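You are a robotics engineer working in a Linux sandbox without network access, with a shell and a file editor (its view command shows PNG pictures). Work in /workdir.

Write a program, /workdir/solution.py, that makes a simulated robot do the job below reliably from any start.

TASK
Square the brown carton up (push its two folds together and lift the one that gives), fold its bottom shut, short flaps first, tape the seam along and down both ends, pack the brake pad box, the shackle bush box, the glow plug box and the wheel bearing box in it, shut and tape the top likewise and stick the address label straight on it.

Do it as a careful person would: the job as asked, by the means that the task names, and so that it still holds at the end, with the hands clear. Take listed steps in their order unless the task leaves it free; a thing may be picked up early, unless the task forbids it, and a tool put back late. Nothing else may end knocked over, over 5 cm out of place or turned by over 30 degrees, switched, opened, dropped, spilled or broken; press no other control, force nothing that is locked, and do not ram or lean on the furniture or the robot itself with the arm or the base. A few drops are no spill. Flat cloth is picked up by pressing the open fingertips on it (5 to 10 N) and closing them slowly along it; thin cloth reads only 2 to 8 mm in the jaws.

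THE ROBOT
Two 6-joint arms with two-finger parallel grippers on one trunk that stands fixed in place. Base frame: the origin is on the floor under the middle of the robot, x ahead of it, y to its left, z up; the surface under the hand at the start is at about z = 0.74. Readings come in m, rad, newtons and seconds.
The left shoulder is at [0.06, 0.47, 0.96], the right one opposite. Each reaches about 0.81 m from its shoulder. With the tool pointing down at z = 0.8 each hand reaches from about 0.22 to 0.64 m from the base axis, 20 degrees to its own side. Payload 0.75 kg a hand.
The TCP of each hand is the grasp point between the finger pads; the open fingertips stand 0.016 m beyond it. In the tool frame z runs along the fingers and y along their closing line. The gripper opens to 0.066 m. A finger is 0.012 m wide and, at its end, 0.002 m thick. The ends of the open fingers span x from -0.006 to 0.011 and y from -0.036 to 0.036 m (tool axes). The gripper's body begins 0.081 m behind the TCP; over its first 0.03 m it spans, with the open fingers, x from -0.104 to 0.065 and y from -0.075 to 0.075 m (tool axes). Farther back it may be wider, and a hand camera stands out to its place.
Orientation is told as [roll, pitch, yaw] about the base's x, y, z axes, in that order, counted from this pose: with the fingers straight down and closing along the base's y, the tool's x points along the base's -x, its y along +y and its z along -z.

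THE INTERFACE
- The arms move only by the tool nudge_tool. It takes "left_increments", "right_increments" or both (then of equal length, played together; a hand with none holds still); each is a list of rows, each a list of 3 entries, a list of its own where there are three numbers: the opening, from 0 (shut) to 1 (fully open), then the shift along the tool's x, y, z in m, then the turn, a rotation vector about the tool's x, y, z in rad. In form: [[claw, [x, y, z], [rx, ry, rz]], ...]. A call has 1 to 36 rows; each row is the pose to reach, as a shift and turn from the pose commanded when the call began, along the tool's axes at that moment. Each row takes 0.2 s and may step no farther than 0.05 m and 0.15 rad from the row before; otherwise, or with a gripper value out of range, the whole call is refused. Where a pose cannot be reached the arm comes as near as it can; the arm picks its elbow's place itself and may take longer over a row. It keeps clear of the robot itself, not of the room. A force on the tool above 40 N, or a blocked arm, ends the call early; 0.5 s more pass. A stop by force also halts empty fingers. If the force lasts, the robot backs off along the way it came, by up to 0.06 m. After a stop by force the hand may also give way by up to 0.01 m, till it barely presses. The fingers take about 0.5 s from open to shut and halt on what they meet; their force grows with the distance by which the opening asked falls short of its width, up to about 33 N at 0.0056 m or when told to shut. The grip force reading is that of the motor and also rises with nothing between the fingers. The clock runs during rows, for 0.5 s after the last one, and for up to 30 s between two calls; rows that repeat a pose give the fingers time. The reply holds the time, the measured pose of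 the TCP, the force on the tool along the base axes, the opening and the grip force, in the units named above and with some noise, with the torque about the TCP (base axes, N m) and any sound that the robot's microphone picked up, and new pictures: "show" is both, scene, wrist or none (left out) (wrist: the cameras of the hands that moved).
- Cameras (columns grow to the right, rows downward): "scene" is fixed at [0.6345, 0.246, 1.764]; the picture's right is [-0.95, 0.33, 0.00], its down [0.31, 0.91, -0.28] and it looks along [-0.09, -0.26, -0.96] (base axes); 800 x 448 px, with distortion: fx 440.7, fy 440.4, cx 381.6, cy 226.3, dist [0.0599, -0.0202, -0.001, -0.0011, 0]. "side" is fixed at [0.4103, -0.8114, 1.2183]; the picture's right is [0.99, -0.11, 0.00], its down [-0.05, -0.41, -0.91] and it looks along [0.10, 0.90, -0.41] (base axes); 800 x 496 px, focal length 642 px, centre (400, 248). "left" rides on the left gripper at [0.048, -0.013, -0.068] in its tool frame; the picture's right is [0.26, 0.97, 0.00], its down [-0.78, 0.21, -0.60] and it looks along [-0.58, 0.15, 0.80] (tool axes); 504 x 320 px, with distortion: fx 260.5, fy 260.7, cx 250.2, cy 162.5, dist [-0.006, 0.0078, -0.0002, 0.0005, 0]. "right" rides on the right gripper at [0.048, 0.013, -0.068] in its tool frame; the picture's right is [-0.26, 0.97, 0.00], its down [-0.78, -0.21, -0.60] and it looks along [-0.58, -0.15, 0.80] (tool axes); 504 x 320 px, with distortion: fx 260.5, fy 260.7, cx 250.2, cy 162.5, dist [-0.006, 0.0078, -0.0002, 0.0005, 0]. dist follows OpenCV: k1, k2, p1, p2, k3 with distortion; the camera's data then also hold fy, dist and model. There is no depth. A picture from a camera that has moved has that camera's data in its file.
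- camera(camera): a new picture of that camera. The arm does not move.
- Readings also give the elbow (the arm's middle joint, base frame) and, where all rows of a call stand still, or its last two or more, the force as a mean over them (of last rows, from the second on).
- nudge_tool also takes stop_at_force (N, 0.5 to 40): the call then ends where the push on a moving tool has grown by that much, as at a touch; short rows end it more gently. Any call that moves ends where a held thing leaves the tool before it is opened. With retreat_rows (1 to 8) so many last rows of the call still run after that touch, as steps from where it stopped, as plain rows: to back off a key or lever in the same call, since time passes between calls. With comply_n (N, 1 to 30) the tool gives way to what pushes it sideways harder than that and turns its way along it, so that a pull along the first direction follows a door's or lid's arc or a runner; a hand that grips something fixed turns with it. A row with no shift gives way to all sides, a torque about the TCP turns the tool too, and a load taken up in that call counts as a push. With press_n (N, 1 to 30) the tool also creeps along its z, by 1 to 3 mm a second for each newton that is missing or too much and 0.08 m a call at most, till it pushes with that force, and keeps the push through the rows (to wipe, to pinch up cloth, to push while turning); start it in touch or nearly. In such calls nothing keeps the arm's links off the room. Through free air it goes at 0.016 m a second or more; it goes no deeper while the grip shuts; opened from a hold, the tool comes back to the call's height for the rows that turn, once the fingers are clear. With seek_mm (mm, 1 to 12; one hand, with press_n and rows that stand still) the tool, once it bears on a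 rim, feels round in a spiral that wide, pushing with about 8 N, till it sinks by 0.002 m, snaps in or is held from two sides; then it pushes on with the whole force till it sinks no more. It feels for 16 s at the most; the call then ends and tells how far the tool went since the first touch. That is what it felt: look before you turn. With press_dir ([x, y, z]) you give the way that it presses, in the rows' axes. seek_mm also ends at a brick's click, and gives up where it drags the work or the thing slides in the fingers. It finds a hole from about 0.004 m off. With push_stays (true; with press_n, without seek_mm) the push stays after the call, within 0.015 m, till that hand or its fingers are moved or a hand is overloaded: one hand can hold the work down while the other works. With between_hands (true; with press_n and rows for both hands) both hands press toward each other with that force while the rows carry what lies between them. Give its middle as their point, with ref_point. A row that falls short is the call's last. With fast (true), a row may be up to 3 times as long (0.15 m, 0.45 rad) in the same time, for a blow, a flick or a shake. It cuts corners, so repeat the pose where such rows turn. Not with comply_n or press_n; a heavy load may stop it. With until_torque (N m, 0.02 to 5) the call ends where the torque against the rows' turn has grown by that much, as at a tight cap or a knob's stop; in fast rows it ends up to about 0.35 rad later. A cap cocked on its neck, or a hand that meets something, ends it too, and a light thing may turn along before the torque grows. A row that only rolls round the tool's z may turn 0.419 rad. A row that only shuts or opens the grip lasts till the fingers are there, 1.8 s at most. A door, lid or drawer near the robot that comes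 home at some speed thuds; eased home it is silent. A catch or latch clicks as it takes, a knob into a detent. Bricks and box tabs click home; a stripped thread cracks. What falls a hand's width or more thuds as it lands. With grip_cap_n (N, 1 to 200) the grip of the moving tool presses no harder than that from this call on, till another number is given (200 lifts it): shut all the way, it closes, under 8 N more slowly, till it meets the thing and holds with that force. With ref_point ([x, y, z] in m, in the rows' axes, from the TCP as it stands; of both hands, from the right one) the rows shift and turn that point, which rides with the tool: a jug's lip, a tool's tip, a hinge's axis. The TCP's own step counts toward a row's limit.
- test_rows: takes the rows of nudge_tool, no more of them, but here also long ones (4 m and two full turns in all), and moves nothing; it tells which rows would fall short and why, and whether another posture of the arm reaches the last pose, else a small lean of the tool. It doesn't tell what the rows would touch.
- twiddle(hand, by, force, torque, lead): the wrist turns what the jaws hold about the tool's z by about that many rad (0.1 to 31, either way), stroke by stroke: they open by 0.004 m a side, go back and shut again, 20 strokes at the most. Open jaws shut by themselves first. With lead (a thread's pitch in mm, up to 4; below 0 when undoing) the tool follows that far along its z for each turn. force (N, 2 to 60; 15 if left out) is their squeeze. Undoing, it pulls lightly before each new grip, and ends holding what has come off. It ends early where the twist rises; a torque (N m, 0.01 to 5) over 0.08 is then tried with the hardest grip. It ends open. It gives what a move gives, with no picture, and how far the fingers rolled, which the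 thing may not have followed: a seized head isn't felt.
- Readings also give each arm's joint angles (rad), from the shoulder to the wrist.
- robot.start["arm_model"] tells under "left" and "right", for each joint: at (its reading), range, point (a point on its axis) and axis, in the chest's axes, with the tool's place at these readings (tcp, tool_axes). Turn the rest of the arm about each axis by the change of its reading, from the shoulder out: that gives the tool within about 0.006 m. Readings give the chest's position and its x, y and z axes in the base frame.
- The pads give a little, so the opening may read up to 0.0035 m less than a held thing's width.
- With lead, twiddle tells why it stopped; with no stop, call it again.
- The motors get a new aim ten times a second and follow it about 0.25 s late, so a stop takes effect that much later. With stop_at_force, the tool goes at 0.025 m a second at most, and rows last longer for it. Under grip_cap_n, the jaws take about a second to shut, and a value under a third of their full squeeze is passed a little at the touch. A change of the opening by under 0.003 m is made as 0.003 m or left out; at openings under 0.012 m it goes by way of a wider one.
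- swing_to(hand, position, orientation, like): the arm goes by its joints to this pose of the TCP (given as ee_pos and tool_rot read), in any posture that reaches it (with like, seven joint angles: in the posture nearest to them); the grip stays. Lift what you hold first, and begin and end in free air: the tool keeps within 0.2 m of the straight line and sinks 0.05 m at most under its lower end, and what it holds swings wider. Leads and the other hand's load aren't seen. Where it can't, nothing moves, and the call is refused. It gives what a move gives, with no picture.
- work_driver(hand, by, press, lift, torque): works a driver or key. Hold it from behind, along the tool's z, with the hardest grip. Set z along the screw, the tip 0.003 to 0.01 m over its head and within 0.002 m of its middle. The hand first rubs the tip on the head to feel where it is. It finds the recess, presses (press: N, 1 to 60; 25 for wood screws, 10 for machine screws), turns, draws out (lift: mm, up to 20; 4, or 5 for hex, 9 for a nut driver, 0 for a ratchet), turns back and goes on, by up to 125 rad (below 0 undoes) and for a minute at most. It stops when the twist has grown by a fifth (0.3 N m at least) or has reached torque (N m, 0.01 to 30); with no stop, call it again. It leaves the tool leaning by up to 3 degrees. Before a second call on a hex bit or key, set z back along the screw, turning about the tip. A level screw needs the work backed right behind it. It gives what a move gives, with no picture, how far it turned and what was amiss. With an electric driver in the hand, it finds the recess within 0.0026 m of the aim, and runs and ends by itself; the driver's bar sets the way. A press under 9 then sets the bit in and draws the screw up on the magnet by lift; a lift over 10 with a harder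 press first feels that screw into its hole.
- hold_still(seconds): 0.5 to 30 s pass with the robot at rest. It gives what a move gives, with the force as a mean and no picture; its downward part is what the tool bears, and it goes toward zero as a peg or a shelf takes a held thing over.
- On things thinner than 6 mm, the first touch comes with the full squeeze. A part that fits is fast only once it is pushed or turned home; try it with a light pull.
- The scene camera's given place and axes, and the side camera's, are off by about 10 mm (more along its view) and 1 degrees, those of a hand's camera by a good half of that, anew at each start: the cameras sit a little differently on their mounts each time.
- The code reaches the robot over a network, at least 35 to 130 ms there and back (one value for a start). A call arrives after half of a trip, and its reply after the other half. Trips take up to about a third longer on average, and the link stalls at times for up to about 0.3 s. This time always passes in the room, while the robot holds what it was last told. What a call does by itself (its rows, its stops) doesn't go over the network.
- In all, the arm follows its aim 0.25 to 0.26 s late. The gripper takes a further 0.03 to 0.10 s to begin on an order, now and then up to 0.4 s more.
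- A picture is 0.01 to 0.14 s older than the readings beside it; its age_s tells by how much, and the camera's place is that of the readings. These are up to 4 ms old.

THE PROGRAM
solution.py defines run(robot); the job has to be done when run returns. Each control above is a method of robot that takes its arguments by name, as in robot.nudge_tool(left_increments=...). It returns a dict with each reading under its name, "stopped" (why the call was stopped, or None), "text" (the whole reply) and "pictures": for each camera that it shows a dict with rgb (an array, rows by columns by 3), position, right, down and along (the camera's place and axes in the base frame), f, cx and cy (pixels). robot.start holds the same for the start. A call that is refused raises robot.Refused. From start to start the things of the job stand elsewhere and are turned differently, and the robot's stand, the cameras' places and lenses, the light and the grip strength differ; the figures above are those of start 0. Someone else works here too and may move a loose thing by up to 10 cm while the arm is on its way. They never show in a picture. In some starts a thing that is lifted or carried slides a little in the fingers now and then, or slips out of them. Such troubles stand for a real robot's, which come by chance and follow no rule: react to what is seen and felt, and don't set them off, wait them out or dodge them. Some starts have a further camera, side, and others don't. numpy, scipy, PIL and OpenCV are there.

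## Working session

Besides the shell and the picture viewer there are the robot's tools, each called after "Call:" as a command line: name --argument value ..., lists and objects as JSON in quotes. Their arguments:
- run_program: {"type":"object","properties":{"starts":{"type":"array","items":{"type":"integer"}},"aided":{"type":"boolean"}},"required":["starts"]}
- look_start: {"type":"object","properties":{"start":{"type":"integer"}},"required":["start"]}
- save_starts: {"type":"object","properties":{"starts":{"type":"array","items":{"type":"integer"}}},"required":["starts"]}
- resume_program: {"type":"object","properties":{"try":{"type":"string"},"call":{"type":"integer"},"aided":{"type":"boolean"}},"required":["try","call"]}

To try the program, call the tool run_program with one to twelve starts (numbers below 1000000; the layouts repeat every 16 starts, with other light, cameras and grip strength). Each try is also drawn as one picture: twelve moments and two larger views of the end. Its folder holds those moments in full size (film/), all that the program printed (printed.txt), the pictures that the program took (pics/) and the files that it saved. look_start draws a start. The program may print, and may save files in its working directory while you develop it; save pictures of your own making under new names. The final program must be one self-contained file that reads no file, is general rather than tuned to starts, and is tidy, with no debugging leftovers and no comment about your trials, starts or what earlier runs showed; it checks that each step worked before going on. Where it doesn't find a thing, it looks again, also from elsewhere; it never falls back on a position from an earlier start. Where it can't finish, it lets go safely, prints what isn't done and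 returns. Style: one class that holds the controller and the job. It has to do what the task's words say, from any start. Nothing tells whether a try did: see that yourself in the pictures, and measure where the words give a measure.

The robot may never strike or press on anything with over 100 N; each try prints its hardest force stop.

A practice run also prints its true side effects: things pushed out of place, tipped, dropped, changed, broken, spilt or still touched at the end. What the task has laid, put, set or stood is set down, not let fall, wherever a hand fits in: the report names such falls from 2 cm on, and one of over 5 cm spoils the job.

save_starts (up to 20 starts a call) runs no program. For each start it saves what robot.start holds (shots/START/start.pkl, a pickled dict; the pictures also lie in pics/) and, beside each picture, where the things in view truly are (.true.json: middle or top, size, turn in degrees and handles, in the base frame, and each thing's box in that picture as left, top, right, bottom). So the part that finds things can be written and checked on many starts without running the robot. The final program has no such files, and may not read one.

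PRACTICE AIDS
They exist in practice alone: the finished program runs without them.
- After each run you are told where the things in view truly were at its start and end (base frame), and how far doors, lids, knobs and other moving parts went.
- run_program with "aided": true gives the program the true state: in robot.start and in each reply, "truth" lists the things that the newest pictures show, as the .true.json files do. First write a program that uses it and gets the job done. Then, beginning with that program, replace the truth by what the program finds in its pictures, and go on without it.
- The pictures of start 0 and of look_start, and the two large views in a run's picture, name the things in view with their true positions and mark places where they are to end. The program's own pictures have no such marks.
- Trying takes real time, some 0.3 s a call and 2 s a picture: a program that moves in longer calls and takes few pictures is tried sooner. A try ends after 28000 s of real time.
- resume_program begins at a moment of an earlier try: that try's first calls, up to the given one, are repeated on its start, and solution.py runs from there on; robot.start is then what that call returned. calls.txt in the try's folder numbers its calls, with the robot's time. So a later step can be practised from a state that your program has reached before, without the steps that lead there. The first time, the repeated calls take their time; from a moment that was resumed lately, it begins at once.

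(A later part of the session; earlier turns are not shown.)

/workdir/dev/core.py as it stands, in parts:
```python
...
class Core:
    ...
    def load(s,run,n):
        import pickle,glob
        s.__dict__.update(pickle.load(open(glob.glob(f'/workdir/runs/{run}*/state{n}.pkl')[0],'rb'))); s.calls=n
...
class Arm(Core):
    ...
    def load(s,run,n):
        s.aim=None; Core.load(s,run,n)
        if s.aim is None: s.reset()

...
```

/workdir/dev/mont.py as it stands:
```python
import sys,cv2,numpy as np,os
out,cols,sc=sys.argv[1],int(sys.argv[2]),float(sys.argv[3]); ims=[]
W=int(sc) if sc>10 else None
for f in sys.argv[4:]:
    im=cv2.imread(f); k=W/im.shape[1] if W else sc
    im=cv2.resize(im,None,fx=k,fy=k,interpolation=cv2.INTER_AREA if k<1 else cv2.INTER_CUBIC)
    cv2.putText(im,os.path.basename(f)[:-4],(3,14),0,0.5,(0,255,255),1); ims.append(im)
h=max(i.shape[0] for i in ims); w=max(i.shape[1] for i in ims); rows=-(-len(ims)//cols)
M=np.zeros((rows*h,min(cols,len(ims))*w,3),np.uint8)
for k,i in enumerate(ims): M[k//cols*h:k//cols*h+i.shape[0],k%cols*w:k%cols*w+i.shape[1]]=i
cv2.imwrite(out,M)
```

Call:
run_program --starts '[12,4,7,11,0,25]' --aided true

```text
start 12: the program ran to its end; ended at 57 s after 13 calls; force stops 0; side effects: none; picture: runs/081_start12/film.png
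truly, at the start (base frame, m): brown carton middle [0.455, -0.025, 0.742], turned -90.0 degrees; brake pad box middle [0.33, 0.177, 0.759], turned -94.0 degrees; brown carton inside top [0.41, -0.025, 0.818], turned -90.0 degrees; shackle bush box middle [0.678, 0.224, 0.76], turned 68.0 degrees; glow plug box middle [0.415, 0.177, 0.752], turned -91.0 degrees; wheel bearing box middle [0.542, 0.268, 0.751], turned 94.0 degrees; address label middle [0.39, 0.317, 0.815], turned -90.0 degrees; brown carton front bottom flap middle [0.366, -0.025, 0.742], turned to 0.0 degrees (shut 90.0, open 0.0); brown carton left bottom flap middle [0.37, 0.01, 0.748], turned to 0.0 degrees (shut 90.0, open 0.0); brown carton back bottom flap middle [0.366, -0.175, 0.751], turned to 0.0 degrees (shut 90.0, open 0.0); brown carton left wall middle [0.455, 0.01, 0.748], turned to 2.0 degrees (shut 90.0, open 0.0); brown carton back wall middle [0.455, -0.175, 0.751], turned to 178.0 degrees (shut 90.0, open 0.0); brown carton right bottom flap middle [0.37, -0.21, 0.744], turned to -0.0 degrees (shut 90.0, open 0.0); brown carton right wall middle [0.455, -0.21, 0.744], turned to 2.0 degrees (shut 90.0, open 0.0); brown carton left top flap middle [0.54, 0.01, 0.748], turned to 0.0 degrees (shut 90.0, open 0.0); brown carton front top flap middle [0.544, -0.025, 0.742], turned to 0.0 degrees (shut 90.0, open 0.0)
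truly, at the end (base frame, m): brown carton middle [0.455, -0.025, 0.742], turned -90.0 degrees; brake pad box middle [0.33, 0.177, 0.759], turned -94.0 degrees; brown carton inside top [0.41, -0.025, 0.818], turned -90.0 degrees; shackle bush box middle [0.678, 0.224, 0.76], turned 68.0 degrees; glow plug box middle [0.415, 0.177, 0.752], turned -91.0 degrees; wheel bearing box middle [0.542, 0.268, 0.751], turned 94.0 degrees; address label middle [0.39, 0.317, 0.815], turned -90.0 degrees; seventeen millimetre socket middle [0.317, -0.479, 0.76], turned -90.0 degrees; fifteen millimetre socket middle [0.317, -0.535, 0.76], turned -90.0 degrees; nineteen millimetre socket middle [0.317, -0.591, 0.761], turned -90.0 degrees; label feeder middle [0.416, 0.317, 0.777], turned -90.0 degrees; thirteen millimetre socket middle [0.317, -0.647, 0.759], turned -90.0 degrees; red tape gun middle [0.459, -0.381, 0.769], turned 2.0 degrees; twenty-two millimetre socket middle [0.317, -0.703, 0.762], turned -90.0 degrees; brown carton right bottom flap middle [0.37, -0.21, 0.744], turned to -0.0 degrees (shut 90.0, open 0.0); brown carton back bottom flap middle [0.366, -0.175, 0.751], turned to 0.0 degrees (shut 90.0, open 0.0)
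truly, parts that move: brown carton front bottom flap turns from 90 (shut) to 0 (open) degrees: 0 at the start, 0 to 0 on the way, 0 at the end; brown carton left bottom flap turns from 90 (shut) to 0 (open) degrees: 0 at the start, 0 to 0 on the way, 0 at the end; brown carton back bottom flap turns from 90 (shut) to 0 (open) degrees: 0 at the start, 0 to 0 on the way, 0 at the end; brown carton left wall turns from 90 (shut) to 0 (open) degrees: 2 at the start, 2 to 2 on the way, 2 at the end; brown carton back wall turns from 90 (shut) to 0 (open) degrees: 178 at the start, 178 to 178 on the way, 178 at the end; brown carton right bottom flap turns from 90 (shut) to 0 (open) degrees: -0 at the start, -0 to -0 on the way, -0 at the end; brown carton right wall turns from 90 (shut) to 0 (open) degrees: 2 at the start, 2 to 2 on the way, 2 at the end; brown carton left top flap turns from 90 (shut) to 0 (open) degrees: 0 at the start, 0 to 0 on the way, 0 at the end

start 4: the program ran to its end; ended at 56 s after 13 calls; force stops 0; side effects: none; picture: runs/081_start4/film.png
truly, at the start (base frame, m): brown carton middle [0.402, -0.183, 0.742], turned -82.0 degrees; brake pad box middle [0.326, 0.013, 0.759], turned -175.0 degrees; brown carton inside top [0.358, -0.189, 0.818], turned -82.0 degrees; shackle bush box middle [0.609, -0.052, 0.76], turned -112.0 degrees; glow plug box middle [0.492, 0.014, 0.752], turned -80.0 degrees; wheel bearing box middle [0.518, 0.124, 0.751], turned -15.0 degrees; address label middle [0.339, 0.163, 0.815], turned -92.0 degrees; brown carton back wall middle [0.423, -0.331, 0.751], turned to 178.0 degrees (shut 90.0, open 0.0); brown carton back top flap middle [0.511, -0.319, 0.751], turned to 0.0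 degrees (shut 90.0, open 0.0); label feeder middle [0.365, 0.162, 0.777], turned -92.0 degrees; brown carton right wall middle [0.428, -0.366, 0.744], turned to 2.0 degrees (shut 90.0, open 0.0); brown carton back bottom flap middle [0.336, -0.344, 0.751], turned to 0.0 degrees (shut 90.0, open 0.0); brown carton right bottom flap middle [0.344, -0.378, 0.744], turned to -0.0 degrees (shut 90.0, open 0.0); brown carton front top flap middle [0.49, -0.171, 0.742], turned to 0.0 degrees (shut 90.0, open 0.0); brown carton left wall middle [0.397, -0.148, 0.748], turned to 2.0 degrees (shut 90.0, open 0.0); brown carton left top flap middle [0.481, -0.136, 0.748], turned to 0.0 degrees (shut 90.0, open 0.0)
truly, at the end (base frame, m): brake pad box middle [0.326, 0.013, 0.759], turned -175.0 degrees; brown carton inside top [0.358, -0.189, 0.818], turned -82.0 degrees; shackle bush box middle [0.609, -0.052, 0.76], turned -112.0 degrees; glow plug box middle [0.492, 0.014, 0.752], turned -80.0 degrees; wheel bearing box middle [0.518, 0.124, 0.751], turned -15.0 degrees; address label middle [0.339, 0.163, 0.815], turned -92.0 degrees; brown carton right bottom flap middle [0.344, -0.378, 0.744], turned to -0.0 degrees (shut 90.0, open 0.0); brown carton back bottom flap middle [0.336, -0.344, 0.751], turned to 0.0 degrees (shut 90.0, open 0.0); seventeen millimetre socket middle [0.317, -0.629, 0.76], turned -90.0 degrees; brown carton right wall middle [0.428, -0.366, 0.744], turned to 2.0 degrees (shut 90.0, open 0.0); brown carton back wall middle [0.423, -0.331, 0.751], turned to 178.0 degrees (shut 90.0, open 0.0); red tape gun middle [0.459, -0.531, 0.769], turned 2.0 degrees; fifteen millimetre socket middle [0.317, -0.685, 0.76], turned -90.0 degrees; brown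 carton front bottom flap middle [0.314, -0.196, 0.742], turned to 0.0 degrees (shut 90.0, open 0.0); brown carton back top flap middle [0.511, -0.319, 0.751], turned to 0.0 degrees (shut 90.0, open 0.0); label feeder middle [0.365, 0.162, 0.777], turned -92.0 degrees
truly, parts that move: brown carton back wall turns from 90 (shut) to 0 (open) degrees: 178 at the start, 178 to 178 on the way, 178 at the end; brown carton back top flap turns from 90 (shut) to 0 (open) degrees: 0 at the start, 0 to 0 on the way, 0 at the end; brown carton right wall turns from 90 (shut) to 0 (open) degrees: 2 at the start, 2 to 2 on the way, 2 at the end; brown carton back bottom flap turns from 90 (shut) to 0 (open) degrees: 0 at the start, 0 to 0 on the way, 0 at the end; brown carton right bottom flap turns from 90 (shut) to 0 (open) degrees: -0 at the start, -0 to -0 on the way, -0 at the end; brown carton front top flap turns from 90 (shut) to 0 (open) degrees: 0 at the start, 0 to 0 on the way, 0 at the end; brown carton left wall turns from 90 (shut) to 0 (open) degrees: 2 at the start, 2 to 2 on the way, 2 at the end; brown carton left top flap turns from 90 (shut) to 0 (open) degrees: 0 at the start, 0 to 0 on the way, 0 at the end

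start 7: the program ran to its end; ended at 56 s after 13 calls; force stops 0; side effects: none; picture: runs/081_start7/film.png
truly, at the start (base frame, m): brake pad box middle [0.371, 0.172, 0.759], turned -77.0 degrees; brown carton inside top [0.453, 0.002, 0.818], turned -101.0 degrees; shackle bush box middle [0.588, 0.324, 0.76], turned -97.0 degrees; glow plug box middle [0.359, 0.32, 0.752], turned 81.0 degrees; wheel bearing box middle [0.529, 0.172, 0.751], turned -86.0 degrees; address label middle [0.44, 0.314, 0.815], turned -88.0 degrees; label feeder middle [0.466, 0.315, 0.777], turned -88.0 degrees; brown carton back bottom flap middle [0.381, -0.137, 0.751], turned to 0.0 degrees (shut 90.0, open 0.0); brown carton front bottom flap middle [0.409, 0.01, 0.742], turned to 0.0 degrees (shut 90.0, open 0.0); brown carton left bottom flap middle [0.419, 0.044, 0.748], turned to 0.0 degrees (shut 90.0, open 0.0); brown carton right bottom flap middle [0.379, -0.172, 0.744], turned to -0.0 degrees (shut 90.0, open 0.0); brown carton back wall middle [0.469, -0.153, 0.751], turned to 178.0 degrees (shut 90.0, open 0.0); brown carton left wall middle [0.503, 0.028, 0.748], turned to 2.0 degrees (shut 90.0, open 0.0); brown carton right wall middle [0.462, -0.188, 0.744], turned to 2.0 degrees (shut 90.0, open 0.0); brown carton back top flap middle [0.556, -0.17, 0.751], turned to 0.0 degrees (shut 90.0, open 0.0); brown carton front top flap middle [0.584, -0.022, 0.742], turned to 0.0 degrees (shut 90.0, open 0.0)
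truly, at the end (base frame, m): brown carton middle [0.496, -0.006, 0.742], turned -101.0 degrees; brake pad box middle [0.371, 0.172, 0.759], turned -77.0 degrees; brown carton inside top [0.453, 0.002, 0.818], turned -101.0 degrees; shackle bush box middle [0.588, 0.324, 0.76], turned -97.0 degrees; glow plug box middle [0.359, 0.32, 0.752], turned 81.0 degrees; wheel bearing box middle [0.529, 0.172, 0.751], turned -86.0 degrees; address label middle [0.44, 0.314, 0.815], turned -88.0 degrees; seventeen millimetre socket middle [0.367, -0.479, 0.76], turned -90.0 degrees; fifteen millimetre socket middle [0.367, -0.535, 0.76], turned -90.0 degrees; nineteen millimetre socket middle [0.367, -0.591, 0.761], turned -90.0 degrees; label feeder middle [0.466, 0.315, 0.777], turned -88.0 degrees; thirteen millimetre socket middle [0.367, -0.647, 0.759], turned -90.0 degrees; red tape gun middle [0.509, -0.381, 0.769], turned 2.0 degrees; twenty-two millimetre socket middle [0.367, -0.703, 0.762], turned -90.0 degrees; brown carton right bottom flap middle [0.379, -0.172, 0.744], turned to -0.0 degrees (shut 90.0, open 0.0)
truly, parts that move: brown carton back bottom flap turns from 90 (shut) to 0 (open) degrees: 0 at the start, 0 to 0 on the way, 0 at the end; brown carton front bottom flap turns from 90 (shut) to 0 (open) degrees: 0 at the start, 0 to 0 on the way, 0 at the end; brown carton left bottom flap turns from 90 (shut) to 0 (open) degrees: 0 at the start, 0 to 0 on the way, 0 at the end; brown carton right bottom flap turns from 90 (shut) to 0 (open) degrees: -0 at the start, -0 to -0 on the way, -0 at the end; brown carton back wall turns from 90 (shut) to 0 (open) degrees: 178 at the start, 178 to 178 on the way, 178 at the end; brown carton left wall turns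 from 90 (shut) to 0 (open) degrees: 2 at the start, 2 to 2 on the way, 2 at the end; brown carton right wall turns from 90 (shut) to 0 (open) degrees: 2 at the start, 2 to 2 on the way, 2 at the end; brown carton back top flap turns from 90 (shut) to 0 (open) degrees: 0 at the start, 0 to 0 on the way, 0 at the end

start 11: the program ran to its end; ended at 58 s after 13 calls; force stops 0; side effects: none; picture: runs/081_start11/film.png
truly, at the start (base frame, m): brown carton middle [0.42, -0.2, 0.742], turned -121.0 degrees; brake pad box middle [0.254, 0.094, 0.759], turned 94.0 degrees; brown carton inside top [0.382, -0.177, 0.818], turned -121.0 degrees; shackle bush box middle [0.588, 0.168, 0.76], turned 123.0 degrees; glow plug box middle [0.345, 0.042, 0.752], turned 115.0 degrees; wheel bearing box middle [0.454, -0.004, 0.751], turned -84.0 degrees; address label middle [0.34, 0.179, 0.815], turned -85.0 degrees; label feeder middle [0.366, 0.182, 0.777], turned -85.0 degrees; brown carton back bottom flap middle [0.268, -0.284, 0.751], turned to 0.0 degrees (shut 90.0, open 0.0); brown carton back wall middle [0.344, -0.329, 0.751], turned to 178.0 degrees (shut 90.0, open 0.0); brown carton front bottom flap middle [0.344, -0.155, 0.742], turned to 0.0 degrees (shut 90.0, open 0.0); brown carton left bottom flap middle [0.365, -0.126, 0.748], turned to 0.0 degrees (shut 90.0, open 0.0); brown carton left wall middle [0.438, -0.169, 0.748], turned to 2.0 degrees (shut 90.0, open 0.0); brown carton right bottom flap middle [0.253, -0.316, 0.744], turned to -0.0 degrees (shut 90.0, open 0.0); brown carton right wall middle [0.326, -0.359, 0.744], turned to 2.0 degrees (shut 90.0, open 0.0); brown carton back top flap middle [0.421, -0.374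, 0.751], turned to 0.0 degrees (shut 90.0, open 0.0)
truly, at the end (base frame, m): brake pad box middle [0.254, 0.094, 0.759], turned 94.0 degrees; brown carton inside top [0.382, -0.177, 0.818], turned -121.0 degrees; shackle bush box middle [0.588, 0.168, 0.76], turned 123.0 degrees; glow plug box middle [0.345, 0.042, 0.752], turned 115.0 degrees; wheel bearing box middle [0.454, -0.004, 0.751], turned -84.0 degrees; address label middle [0.34, 0.179, 0.815], turned -85.0 degrees; brown carton right wall middle [0.326, -0.359, 0.744], turned to 2.0 degrees (shut 90.0, open 0.0); brown carton right bottom flap middle [0.253, -0.316, 0.744], turned to -0.0 degrees (shut 90.0, open 0.0); brown carton back wall middle [0.344, -0.329, 0.751], turned to 178.0 degrees (shut 90.0, open 0.0); brown carton back bottom flap middle [0.268, -0.284, 0.751], turned to 0.0 degrees (shut 90.0, open 0.0); red tape gun middle [0.409, -0.531, 0.769], turned 2.0 degrees; brown carton right top flap middle [0.4, -0.402, 0.744], turned to -0.0 degrees (shut 90.0, open 0.0); seventeen millimetre socket middle [0.267, -0.629, 0.76], turned -90.0 degrees; brown carton back top flap middle [0.421, -0.374, 0.751], turned to 0.0 degrees (shut 90.0, open 0.0); fifteen millimetre socket middle [0.267, -0.685, 0.76], turned -90.0 degrees; label feeder middle [0.366, 0.182, 0.777], turned -85.0 degrees
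truly, parts that move: brown carton back bottom flap turns from 90 (shut) to 0 (open) degrees: 0 at the start, 0 to 0 on the way, 0 at the end; brown carton back wall turns from 90 (shut) to 0 (open) degrees: 178 at the start, 178 to 178 on the way, 178 at the end; brown carton front bottom flap turns from 90 (shut) to 0 (open) degrees: 0 at the start, 0 to 0 on the way, 0 at the end; brown carton left bottom flap turns from 90 (shut) to 0 (open) degrees: 0 at the start, 0 to 0 on the way, 0 at the end; brown carton left wall turns from 90 (shut) to 0 (open) degrees: 2 at the start, 2 to 2 on the way, 2 at the end; brown carton right bottom flap turns from 90 (shut) to 0 (open) degrees: -0 at the start, -0 to -0 on the way, -0 at the end; brown carton right wall turns from 90 (shut) to 0 (open) degrees: 2 at the start, 2 to 2 on the way, 2 at the end; brown carton back top flap turns from 90 (shut) to 0 (open) degrees: 0 at the start, 0 to 0 on the way, 0 at the end

start 0: the program ran to its end; ended at 56 s after 13 calls; force stops 0; side effects: none; picture: runs/081_start0/film.png
truly, at the start (base frame, m): brown carton middle [0.443, -0.035, 0.742], turned -93.0 degrees; brake pad box middle [0.378, 0.154, 0.759], turned -174.0 degrees; brown carton inside top [0.398, -0.033, 0.818], turned -93.0 degrees; shackle bush box middle [0.668, 0.313, 0.76], turned -154.0 degrees; glow plug box middle [0.472, 0.165, 0.752], turned -85.0 degrees; wheel bearing box middle [0.551, 0.189, 0.751], turned 22.0 degrees; address label middle [0.443, 0.309, 0.815], turned -83.0 degrees; label feeder middle [0.469, 0.312, 0.777], turned -83.0 degrees; brown carton back bottom flap middle [0.346, -0.18, 0.751], turned to 0.0 degrees (shut 90.0, open 0.0); brown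 carton front bottom flap middle [0.354, -0.03, 0.742], turned to 0.0 degrees (shut 90.0, open 0.0); brown carton left bottom flap middle [0.36, 0.004, 0.748], turned to 0.0 degrees (shut 90.0, open 0.0); brown carton right bottom flap middle [0.349, -0.215, 0.744], turned to -0.0 degrees (shut 90.0, open 0.0); brown carton back wall middle [0.435, -0.185, 0.751], turned to 178.0 degrees (shut 90.0, open 0.0); brown carton left wall middle [0.445, 0.0, 0.748], turned to 2.0 degrees (shut 90.0, open 0.0); brown carton right wall middle [0.433, -0.22, 0.744], turned to 2.0 degrees (shut 90.0, open 0.0); brown carton back top flap middle [0.524, -0.189, 0.751], turned to 0.0 degrees (shut 90.0, open 0.0)
truly, at the end (base frame, m): brake pad box middle [0.378, 0.154, 0.759], turned -174.0 degrees; brown carton inside top [0.398, -0.033, 0.818], turned -93.0 degrees; shackle bush box middle [0.668, 0.313, 0.76], turned -154.0 degrees; glow plug box middle [0.472, 0.165, 0.752], turned -85.0 degrees; wheel bearing box middle [0.551, 0.189, 0.751], turned 22.0 degrees; address label middle [0.443, 0.309, 0.815], turned -83.0 degrees; seventeen millimetre socket middle [0.367, -0.479, 0.76], turned -90.0 degrees; fifteen millimetre socket middle [0.367, -0.535, 0.76], turned -90.0 degrees; nineteen millimetre socket middle [0.367, -0.591, 0.761], turned -90.0 degrees; thirteen millimetre socket middle [0.367, -0.647, 0.759], turned -90.0 degrees; label feeder middle [0.469, 0.312, 0.777], turned -83.0 degrees; twenty-two millimetre socket middle [0.367, -0.703, 0.762], turned -90.0 degrees; brown carton right bottom flap middle [0.349, -0.215, 0.744], turned to -0.0 degrees (shut 90.0, open 0.0); red tape gun middle [0.509, -0.381, 0.769], turned 2.0 degrees; brown carton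 back bottom flap middle [0.346, -0.18, 0.751], turned to 0.0 degrees (shut 90.0, open 0.0); brown carton right wall middle [0.433, -0.22, 0.744], turned to 2.0 degrees (shut 90.0, open 0.0)
truly, parts that move: brown carton back bottom flap turns from 90 (shut) to 0 (open) degrees: 0 at the start, 0 to 0 on the way, 0 at the end; brown carton front bottom flap turns from 90 (shut) to 0 (open) degrees: 0 at the start, 0 to 0 on the way, 0 at the end; brown carton left bottom flap turns from 90 (shut) to 0 (open) degrees: 0 at the start, 0 to 0 on the way, 0 at the end; brown carton right bottom flap turns from 90 (shut) to 0 (open) degrees: -0 at the start, -0 to -0 on the way, -0 at the end; brown carton back wall turns from 90 (shut) to 0 (open) degrees: 178 at the start, 178 to 178 on the way, 178 at the end; brown carton left wall turns from 90 (shut) to 0 (open) degrees: 2 at the start, 2 to 2 on the way, 2 at the end; brown carton right wall turns from 90 (shut) to 0 (open) degrees: 2 at the start, 2 to 2 on the way, 2 at the end; brown carton back top flap turns from 90 (shut) to 0 (open) degrees: 0 at the start, 0 to 0 on the way, 0 at the end

start 25: the program ran to its end; ended at 58 s after 13 calls; force stops 0; side effects: none; picture: runs/081_start25/film.png
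truly, at the start (base frame, m): brown carton middle [0.392, -0.118, 0.742], turned -92.0 degrees; brake pad box middle [0.341, 0.061, 0.759], turned 0.0 degrees; brown carton inside top [0.348, -0.117, 0.818], turned -92.0 degrees; shackle bush box middle [0.467, 0.051, 0.76], turned 166.0 degrees; glow plug box middle [0.479, 0.233, 0.752], turned 91.0 degrees; wheel bearing box middle [0.565, 0.058, 0.751], turned -85.0 degrees; address label middle [0.334, 0.188, 0.815], turned -89.0 degrees; brown carton left bottom flap middle [0.308, -0.081, 0.748], turned to 0.0 degrees (shut 90.0, open 0.0); brown carton front bottom flap middle [0.304, -0.116, 0.742], turned to 0.0 degrees (shut 90.0, open 0.0); brown carton left wall middle [0.393, -0.083, 0.748], turned to 2.0 degrees (shut 90.0, open 0.0); brown carton back bottom flap middle [0.299, -0.266, 0.751], turned to 0.0 degrees (shut 90.0, open 0.0); brown carton back wall middle [0.388, -0.268, 0.751], turned to 178.0 degrees (shut 90.0, open 0.0); brown carton left top flap middle [0.478, -0.086, 0.748], turned to 0.0 degrees (shut 90.0, open 0.0); label feeder middle [0.36, 0.188, 0.777], turned -89.0 degrees; brown carton front top flap middle [0.481, -0.121, 0.742], turned to 0.0 degrees (shut 90.0, open 0.0); brown carton right bottom flap middle [0.302, -0.301, 0.744], turned to -0.0 degrees (shut 90.0, open 0.0)
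truly, at the end (base frame, m): brake pad box middle [0.341, 0.061, 0.759], turned 0.0 degrees; brown carton inside top [0.348, -0.117, 0.818], turned -92.0 degrees; shackle bush box middle [0.467, 0.051, 0.76], turned 166.0 degrees; glow plug box middle [0.479, 0.233, 0.752], turned 91.0 degrees; wheel bearing box middle [0.565, 0.058, 0.751], turned -85.0 degrees; address label middle [0.334, 0.188, 0.815], turned -89.0 degrees; seventeen millimetre socket middle [0.317, -0.579, 0.76], turned -90.0 degrees; brown carton right bottom flap middle [0.302, -0.301, 0.744], turned to -0.0 degrees (shut 90.0, open 0.0); fifteen millimetre socket middle [0.317, -0.635, 0.76], turned -90.0 degrees; brown carton back bottom flap middle [0.299, -0.266, 0.751], turned to 0.0 degrees (shut 90.0, open 0.0); red tape gun middle [0.459, -0.481, 0.769], turned 2.0 degrees; brown carton right wall middle [0.387, -0.303, 0.744], turned to 2.0 degrees (shut 90.0, open 0.0); brown carton back wall middle [0.388, -0.268, 0.751], turned to 178.0 degrees (shut 90.0, open 0.0); nineteen millimetre socket middle [0.317, -0.691, 0.761], turned -90.0 degrees; label feeder middle [0.36, 0.188, 0.777], turned -89.0 degrees; brown carton right top flap middle [0.472, -0.306, 0.744], turned to -0.0 degrees (shut 90.0, open 0.0)
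truly, parts that move: brown carton left bottom flap turns from 90 (shut) to 0 (open) degrees: 0 at the start, 0 to 0 on the way, 0 at the end; brown carton front bottom flap turns from 90 (shut) to 0 (open) degrees: 0 at the start, 0 to 0 on the way, 0 at the end; brown carton left wall turns from 90 (shut) to 0 (open) degrees: 2 at the start, 2 to 2 on the way, 2 at the end; brown carton back bottom flap turns from 90 (shut) to 0 (open) degrees: 0 at the start, 0 to 0 on the way, 0 at the end; brown carton back wall turns from 90 (shut) to 0 (open) degrees: 178 at the start, 178 to 178 on the way, 178 at the end; brown carton left top flap turns from 90 (shut) to 0 (open) degrees: 0 at the start, 0 to 0 on the way, 0 at the end; brown carton front top flap turns from 90 (shut) to 0 (open) degrees: 0 at the start, 0 to 0 on the way, 0 at the end; brown carton right bottom flap turns from 90 (shut) to 0 (open) degrees: -0 at the start, -0 to -0 on the way, -0 at the end
```

```bash
cd /workdir; ls runs/081_start12/ runs/081_start12/pics | head -70; python3 dev/mont.py v/m.png 6 300 runs/081_start12/pics/*left.png runs/081_start12/pics/*right.png
```

```text
runs/081_start12/:
cal.pkl
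calls.txt
film
film.png
log.txt
pics
printed.txt
solution.py

runs/081_start12/pics:
000_left.json
000_left.png
000_right.json
000_right.png
000_scene.json
000_scene.png
000_side.json
000_side.png
001_left.json
001_left.png
001_right.json
001_right.png
003_left.json
003_left.png
003_right.json
003_right.png
004_left.json
004_left.png
004_right.json
004_right.png
006_left.json
006_left.png
006_right.json
006_right.png
007_left.json
007_left.png
007_right.json
007_right.png
011_left.json
011_left.png
011_right.json
011_right.png
012_left.json
012_left.png
012_right.json
012_right.png
016_left.json
016_left.png
016_right.json
016_right.png
017_left.json
017_left.png
017_right.json
017_right.png
019_left.json
019_left.png
019_right.json
019_right.png
020_left.json
020_left.png
020_right.json
020_right.png
020_scene.json
020_scene.png
```

View /workdir/v/m.png

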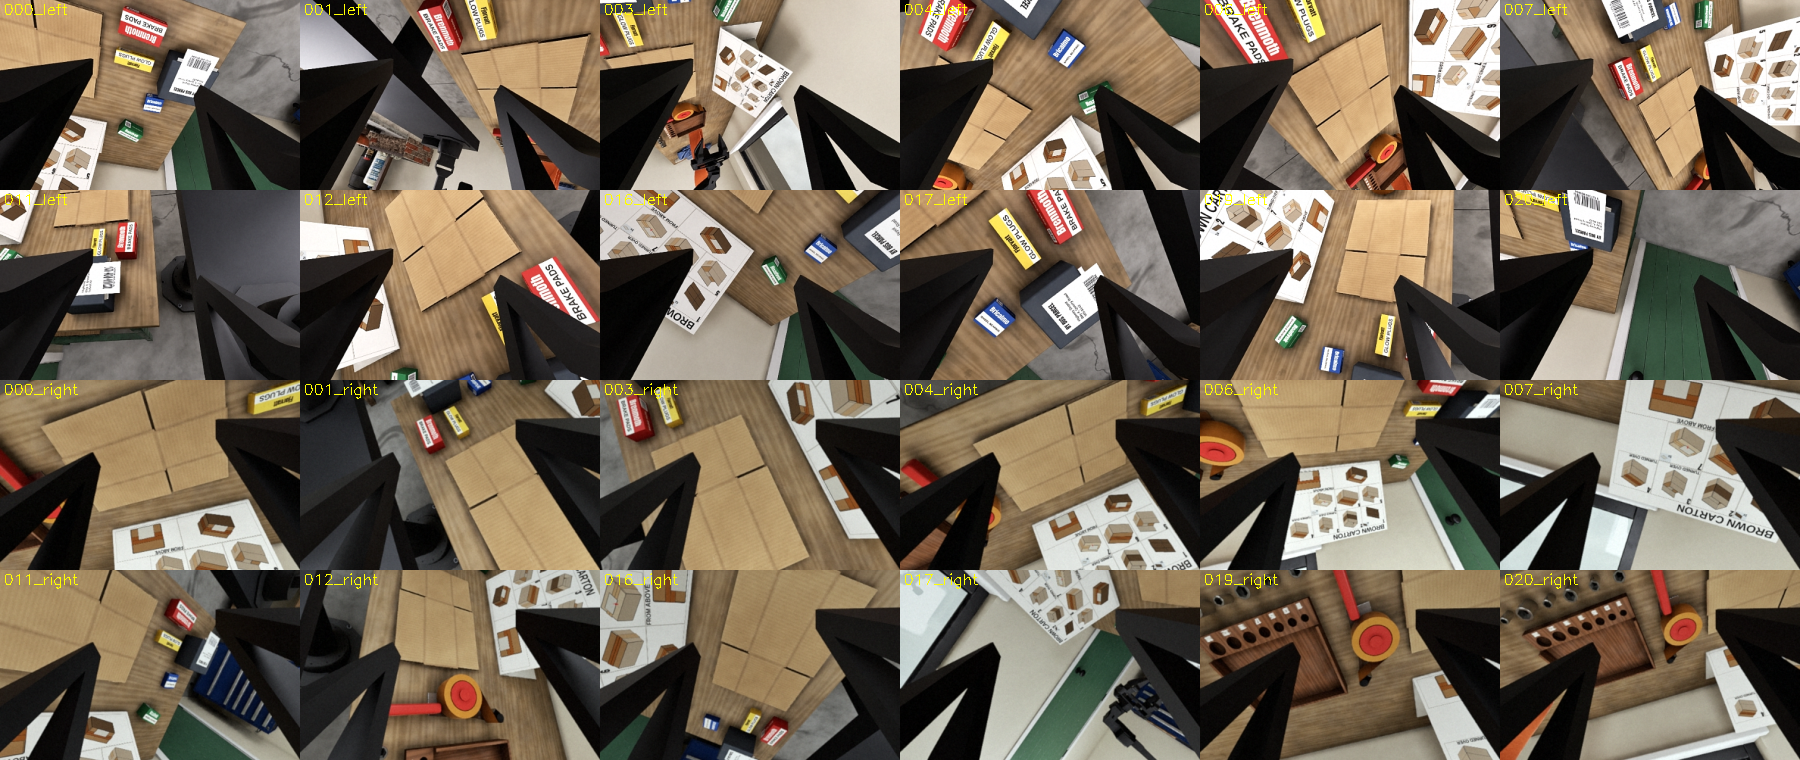

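```bash
cd /workdir; python3 - <<'E'
import pickle,numpy as np
for s in (0,4,7,11,12,25):
    st,out=pickle.load(open(f'runs/081_start{s}/cal.pkl','rb'))
    print(s,st['chest position'],list(st['pictures']),[ (k,round(v['f'],1),v.get('dist')) for k,v in st['pictures'].items()])
print({k:(v if k!='rgb' else v.shape) for k,v in out[-1]['pictures']['scene'].items()})
print({k:(v if k!='rgb' else v.shape) for k,v in st['pictures']['side'].items()} if 'side' in st['pictures'] else '')
print(out[-1].keys()); print(st['arm_model']['left'])
E
cat runs/081_start12/calls.txt | cut -c1-150; cat runs/081_start12/log.txt | cut -c1-200
```

```text
0 [-0.0001, -0.0002, 0.9598] ['scene', 'right', 'left', 'side'] [('scene', 440.7, array([ 0.0599, -0.0202, -0.001 , -0.0011,  0.    ])), ('right', 260.5, array([-0.006 ,  0.0078, -0.0002,  0.0005,  0.    ])), ('left', 260.5, array([-0.006 ,  0.0078, -0.0002,  0.0005,  0.    ])), ('side', 641.8, None)]
4 [0.0001, 0.0001, 0.9599] ['scene', 'right', 'left', 'side'] [('scene', 488.7, array([ 0.0599, -0.0202, -0.001 , -0.0011,  0.    ])), ('right', 260.5, array([-0.006 ,  0.0078, -0.0002,  0.0005,  0.    ])), ('left', 260.5, array([-0.006 ,  0.0078, -0.0002,  0.0005,  0.    ])), ('side', 672.8, None)]
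7 [0.0, 0.0001, 0.9599] ['scene', 'right', 'left', 'side'] [('scene', 610.6, array([ 0.0599, -0.0202, -0.001 , -0.0011,  0.    ])), ('right', 260.5, array([-0.006 ,  0.0078, -0.0002,  0.0005,  0.    ])), ('left', 260.5, array([-0.006 ,  0.0078, -0.0002,  0.0005,  0.    ])), ('side', 681.4, None)]
11 [0.0, 0.0002, 0.96] ['scene', 'right', 'left', 'side'] [('scene', 474.9, array([ 0.0599, -0.0202, -0.001 , -0.0011,  0.    ])), ('right', 260.5, array([-0.006 ,  0.0078, -0.0002,  0.0005,  0.    ])), ('left', 260.5, array([-0.006 ,  0.0078, -0.0002,  0.0005,  0.    ])), ('side', 680.8, None)]
12 [-0.0001, -0.0, 0.9601] ['scene', 'right', 'left', 'side'] [('scene', 476.3, array([ 0.0599, -0.0202, -0.001 , -0.0011,  0.    ])), ('right', 260.5, array([-0.006 ,  0.0078, -0.0002,  0.0005,  0.    ])), ('left', 260.5, array([-0.006 ,  0.0078, -0.0002,  0.0005,  0.    ])), ('side', 681.4, None)]
25 [-0.0, 0.0002, 0.96] ['scene', 'right', 'left', 'side'] [('scene', 453.4, array([ 0.0599, -0.0202, -0.001 , -0.0011,  0.    ])), ('right', 260.5, array([-0.006 ,  0.0078, -0.0002,  0.0005,  0.    ])), ('left', 260.5, array([-0.006 ,  0.0078, -0.0002,  0.0005,  0.    ])), ('side', 665.3, None)]
{'position': array([ 0.6617, -0.0724,  1.7198]), 'right': array([0.2188, 0.9758, 0.    ]), 'down': array([ 0.9361, -0.2099, -0.2823]), 'along': array([-0.2754,  0.0618, -0.9593]), 'f': 453.4, 'cx': 381.6, 'cy': 226.3, 'fy': 453.1, 'dist': array([ 0.0599, -0.0202, -0.001 , -0.0011,  0.    ]), 'model': 'radial', 'age_s': 0.016, 'rgb': (448, 800, 3)}
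{'position': array([ 0.1675, -0.8474,  1.0966]), 'right': array([ 0.9468, -0.3218,  0.    ]), 'down': array([-0.0956, -0.2814, -0.9548]), 'along': array([ 0.3073,  0.904 , -0.2972]), 'f': 665.3, 'cx': 400.0, 'cy': 248.0, 'age_s': 0.03, 'rgb': (496, 800, 3)}
dict_keys(['stopped', 'clock', 'left_ee_pos', 'left_tool_rot', 'left_ft_force', 'left_mean force', 'left_wrist_torque', 'left_opening', 'left_gripper_force', 'left_joint angles', 'left_elbow', 'right_ee_pos', 'right_tool_rot', 'right_ft_force', 'right_mean force', 'right_wrist_torque', 'right_opening', 'right_gripper_force', 'right_joint angles', 'right_elbow', "left joints allow a turn about the tool's z of", "right joints allow a turn about the tool's z of", 'chest position', 'chest axes', 'truth', 'pictures'])
{'at': [1.04074, 0.13369, 0.0, 1.34495, -0.00052, 1.68512, 1.0376], 'range': [[-3.05433, 3.05433], [-1.81514, 1.22173], [0.0, 0.0], [0.03491, 3.10669], [-3.05433, 3.05433], [-1.8326, 2.19911], [-3.05433, 3.05433]], 'point': [[0.06, 0.47, -0.048], [0.06, 0.47, 0.0], [0.06, 0.47, 0.0], [0.11, 0.3846, 0.2894], [0.2107, 0.2128, 0.3078], [0.2611, 0.1269, 0.317], [0.2599, 0.1289, 0.2123]], 'axis': [[0.0, 0.0, -1.0], [0.8628, 0.5056, 0.0], [0.0, 0.0, 0.0], [0.8628, 0.5056, 0.0], [-0.5034, 0.8591, -0.0921], [0.8628, 0.5056, 0.0005], [0.0107, -0.0192, 0.9998]], 'slides': [False, False, False, False, False, False, False], 'tcp': [0.259, 0.1307, 0.1173], 'tool_axes': [[-0.9999, 0.0023, 0.0099], [0.0025, 0.9998, 0.0192], [-0.0099, 0.0192, -0.9998]]}
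1 6.7 s nudge_tool
2 9.5 s nudge_tool
3 15.0 s nudge_tool
4 18.3 s nudge_tool
5 20.9 s nudge_tool
6 28.1 s nudge_tool
7 31.1 s nudge_tool
8 35.5 s nudge_tool
9 43.5 s nudge_tool
10 45.7 s nudge_tool
11 49.2 s nudge_tool
12 53.0 s nudge_tool
13 57.1 s nudge_tool
1 t7  l:[0.467,0.268,0.991] e[0,1,-2] F[-8,2,-2] o0.066 r:[0.327,-0.088,1.052] e[0,0,-3] F[3,4,1] o0.066
2 t10  l:[0.464,0.424,1.137] e[-2,-1,0] F[4,0,2] o0.066 r:[0.523,-0.116,1.029] e[0,0,-2] F[-6,-3,-2] o0.066
3 t15  l:[0.484,0.291,1.006] e[0,0,1] F[-4,2,-1] o0.066 r:[0.263,-0.159,1.029] e[1,-5,-3] F[3,3,0] o0.066
4 t18  l:[0.35,0.169,0.968] e[0,1,-1] F[3,-3,0] o0.066 r:[0.224,-0.139,1.051] e[0,-2,-2] F[2,5,2] o0.066
5 t21  l:[0.225,0.266,1.066] e[-1,1,-2] F[2,-4,2] o0.066 r:[0.496,-0.143,1.015] e[-1,-3,-1] F[-5,-6,-2] o0.066
7 t31  l:[0.258,0.437,1.033] e[1,1,-2] F[-1,-2,0] o0.066 r:[0.446,-0.138,1.036] e[1,0,-1] F[-9,-5,-3] o0.066
8 t36  l:[0.4,0.163,0.97] e[0,-1,0] F[-5,3,1] o0.066 r:[0.314,-0.396,1.053] e[3,-2,-4] F[5,-1,0] o0.066
10 t46  l:[0.464,0.131,1.105] e[0,1,0] F[-7,6,-5] o0.066 r:[0.497,-0.219,1.037] e[3,2,-3] F[-6,-4,-2] o0.066
11 t49  l:[0.422,0.206,0.97] e[0,0,-2] F[0,-1,2] o0.066 r:[0.362,-0.345,1.115] e[2,-2,-3] F[3,-1,3] o0.066
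12 t53  l:[0.444,0.174,1.108] e[0,-1,-1] F[5,-2,1] o0.066 r:[0.374,-0.406,1.053] e[3,0,-3] F[-4,-1,-3] o0.066
13 t57  l:[0.257,0.45,1.085] e[2,0,0] F[3,-2,2] o0.066 r:[0.258,-0.452,1.081] e[2,-1,-4] F[3,2,3] o0.066
```

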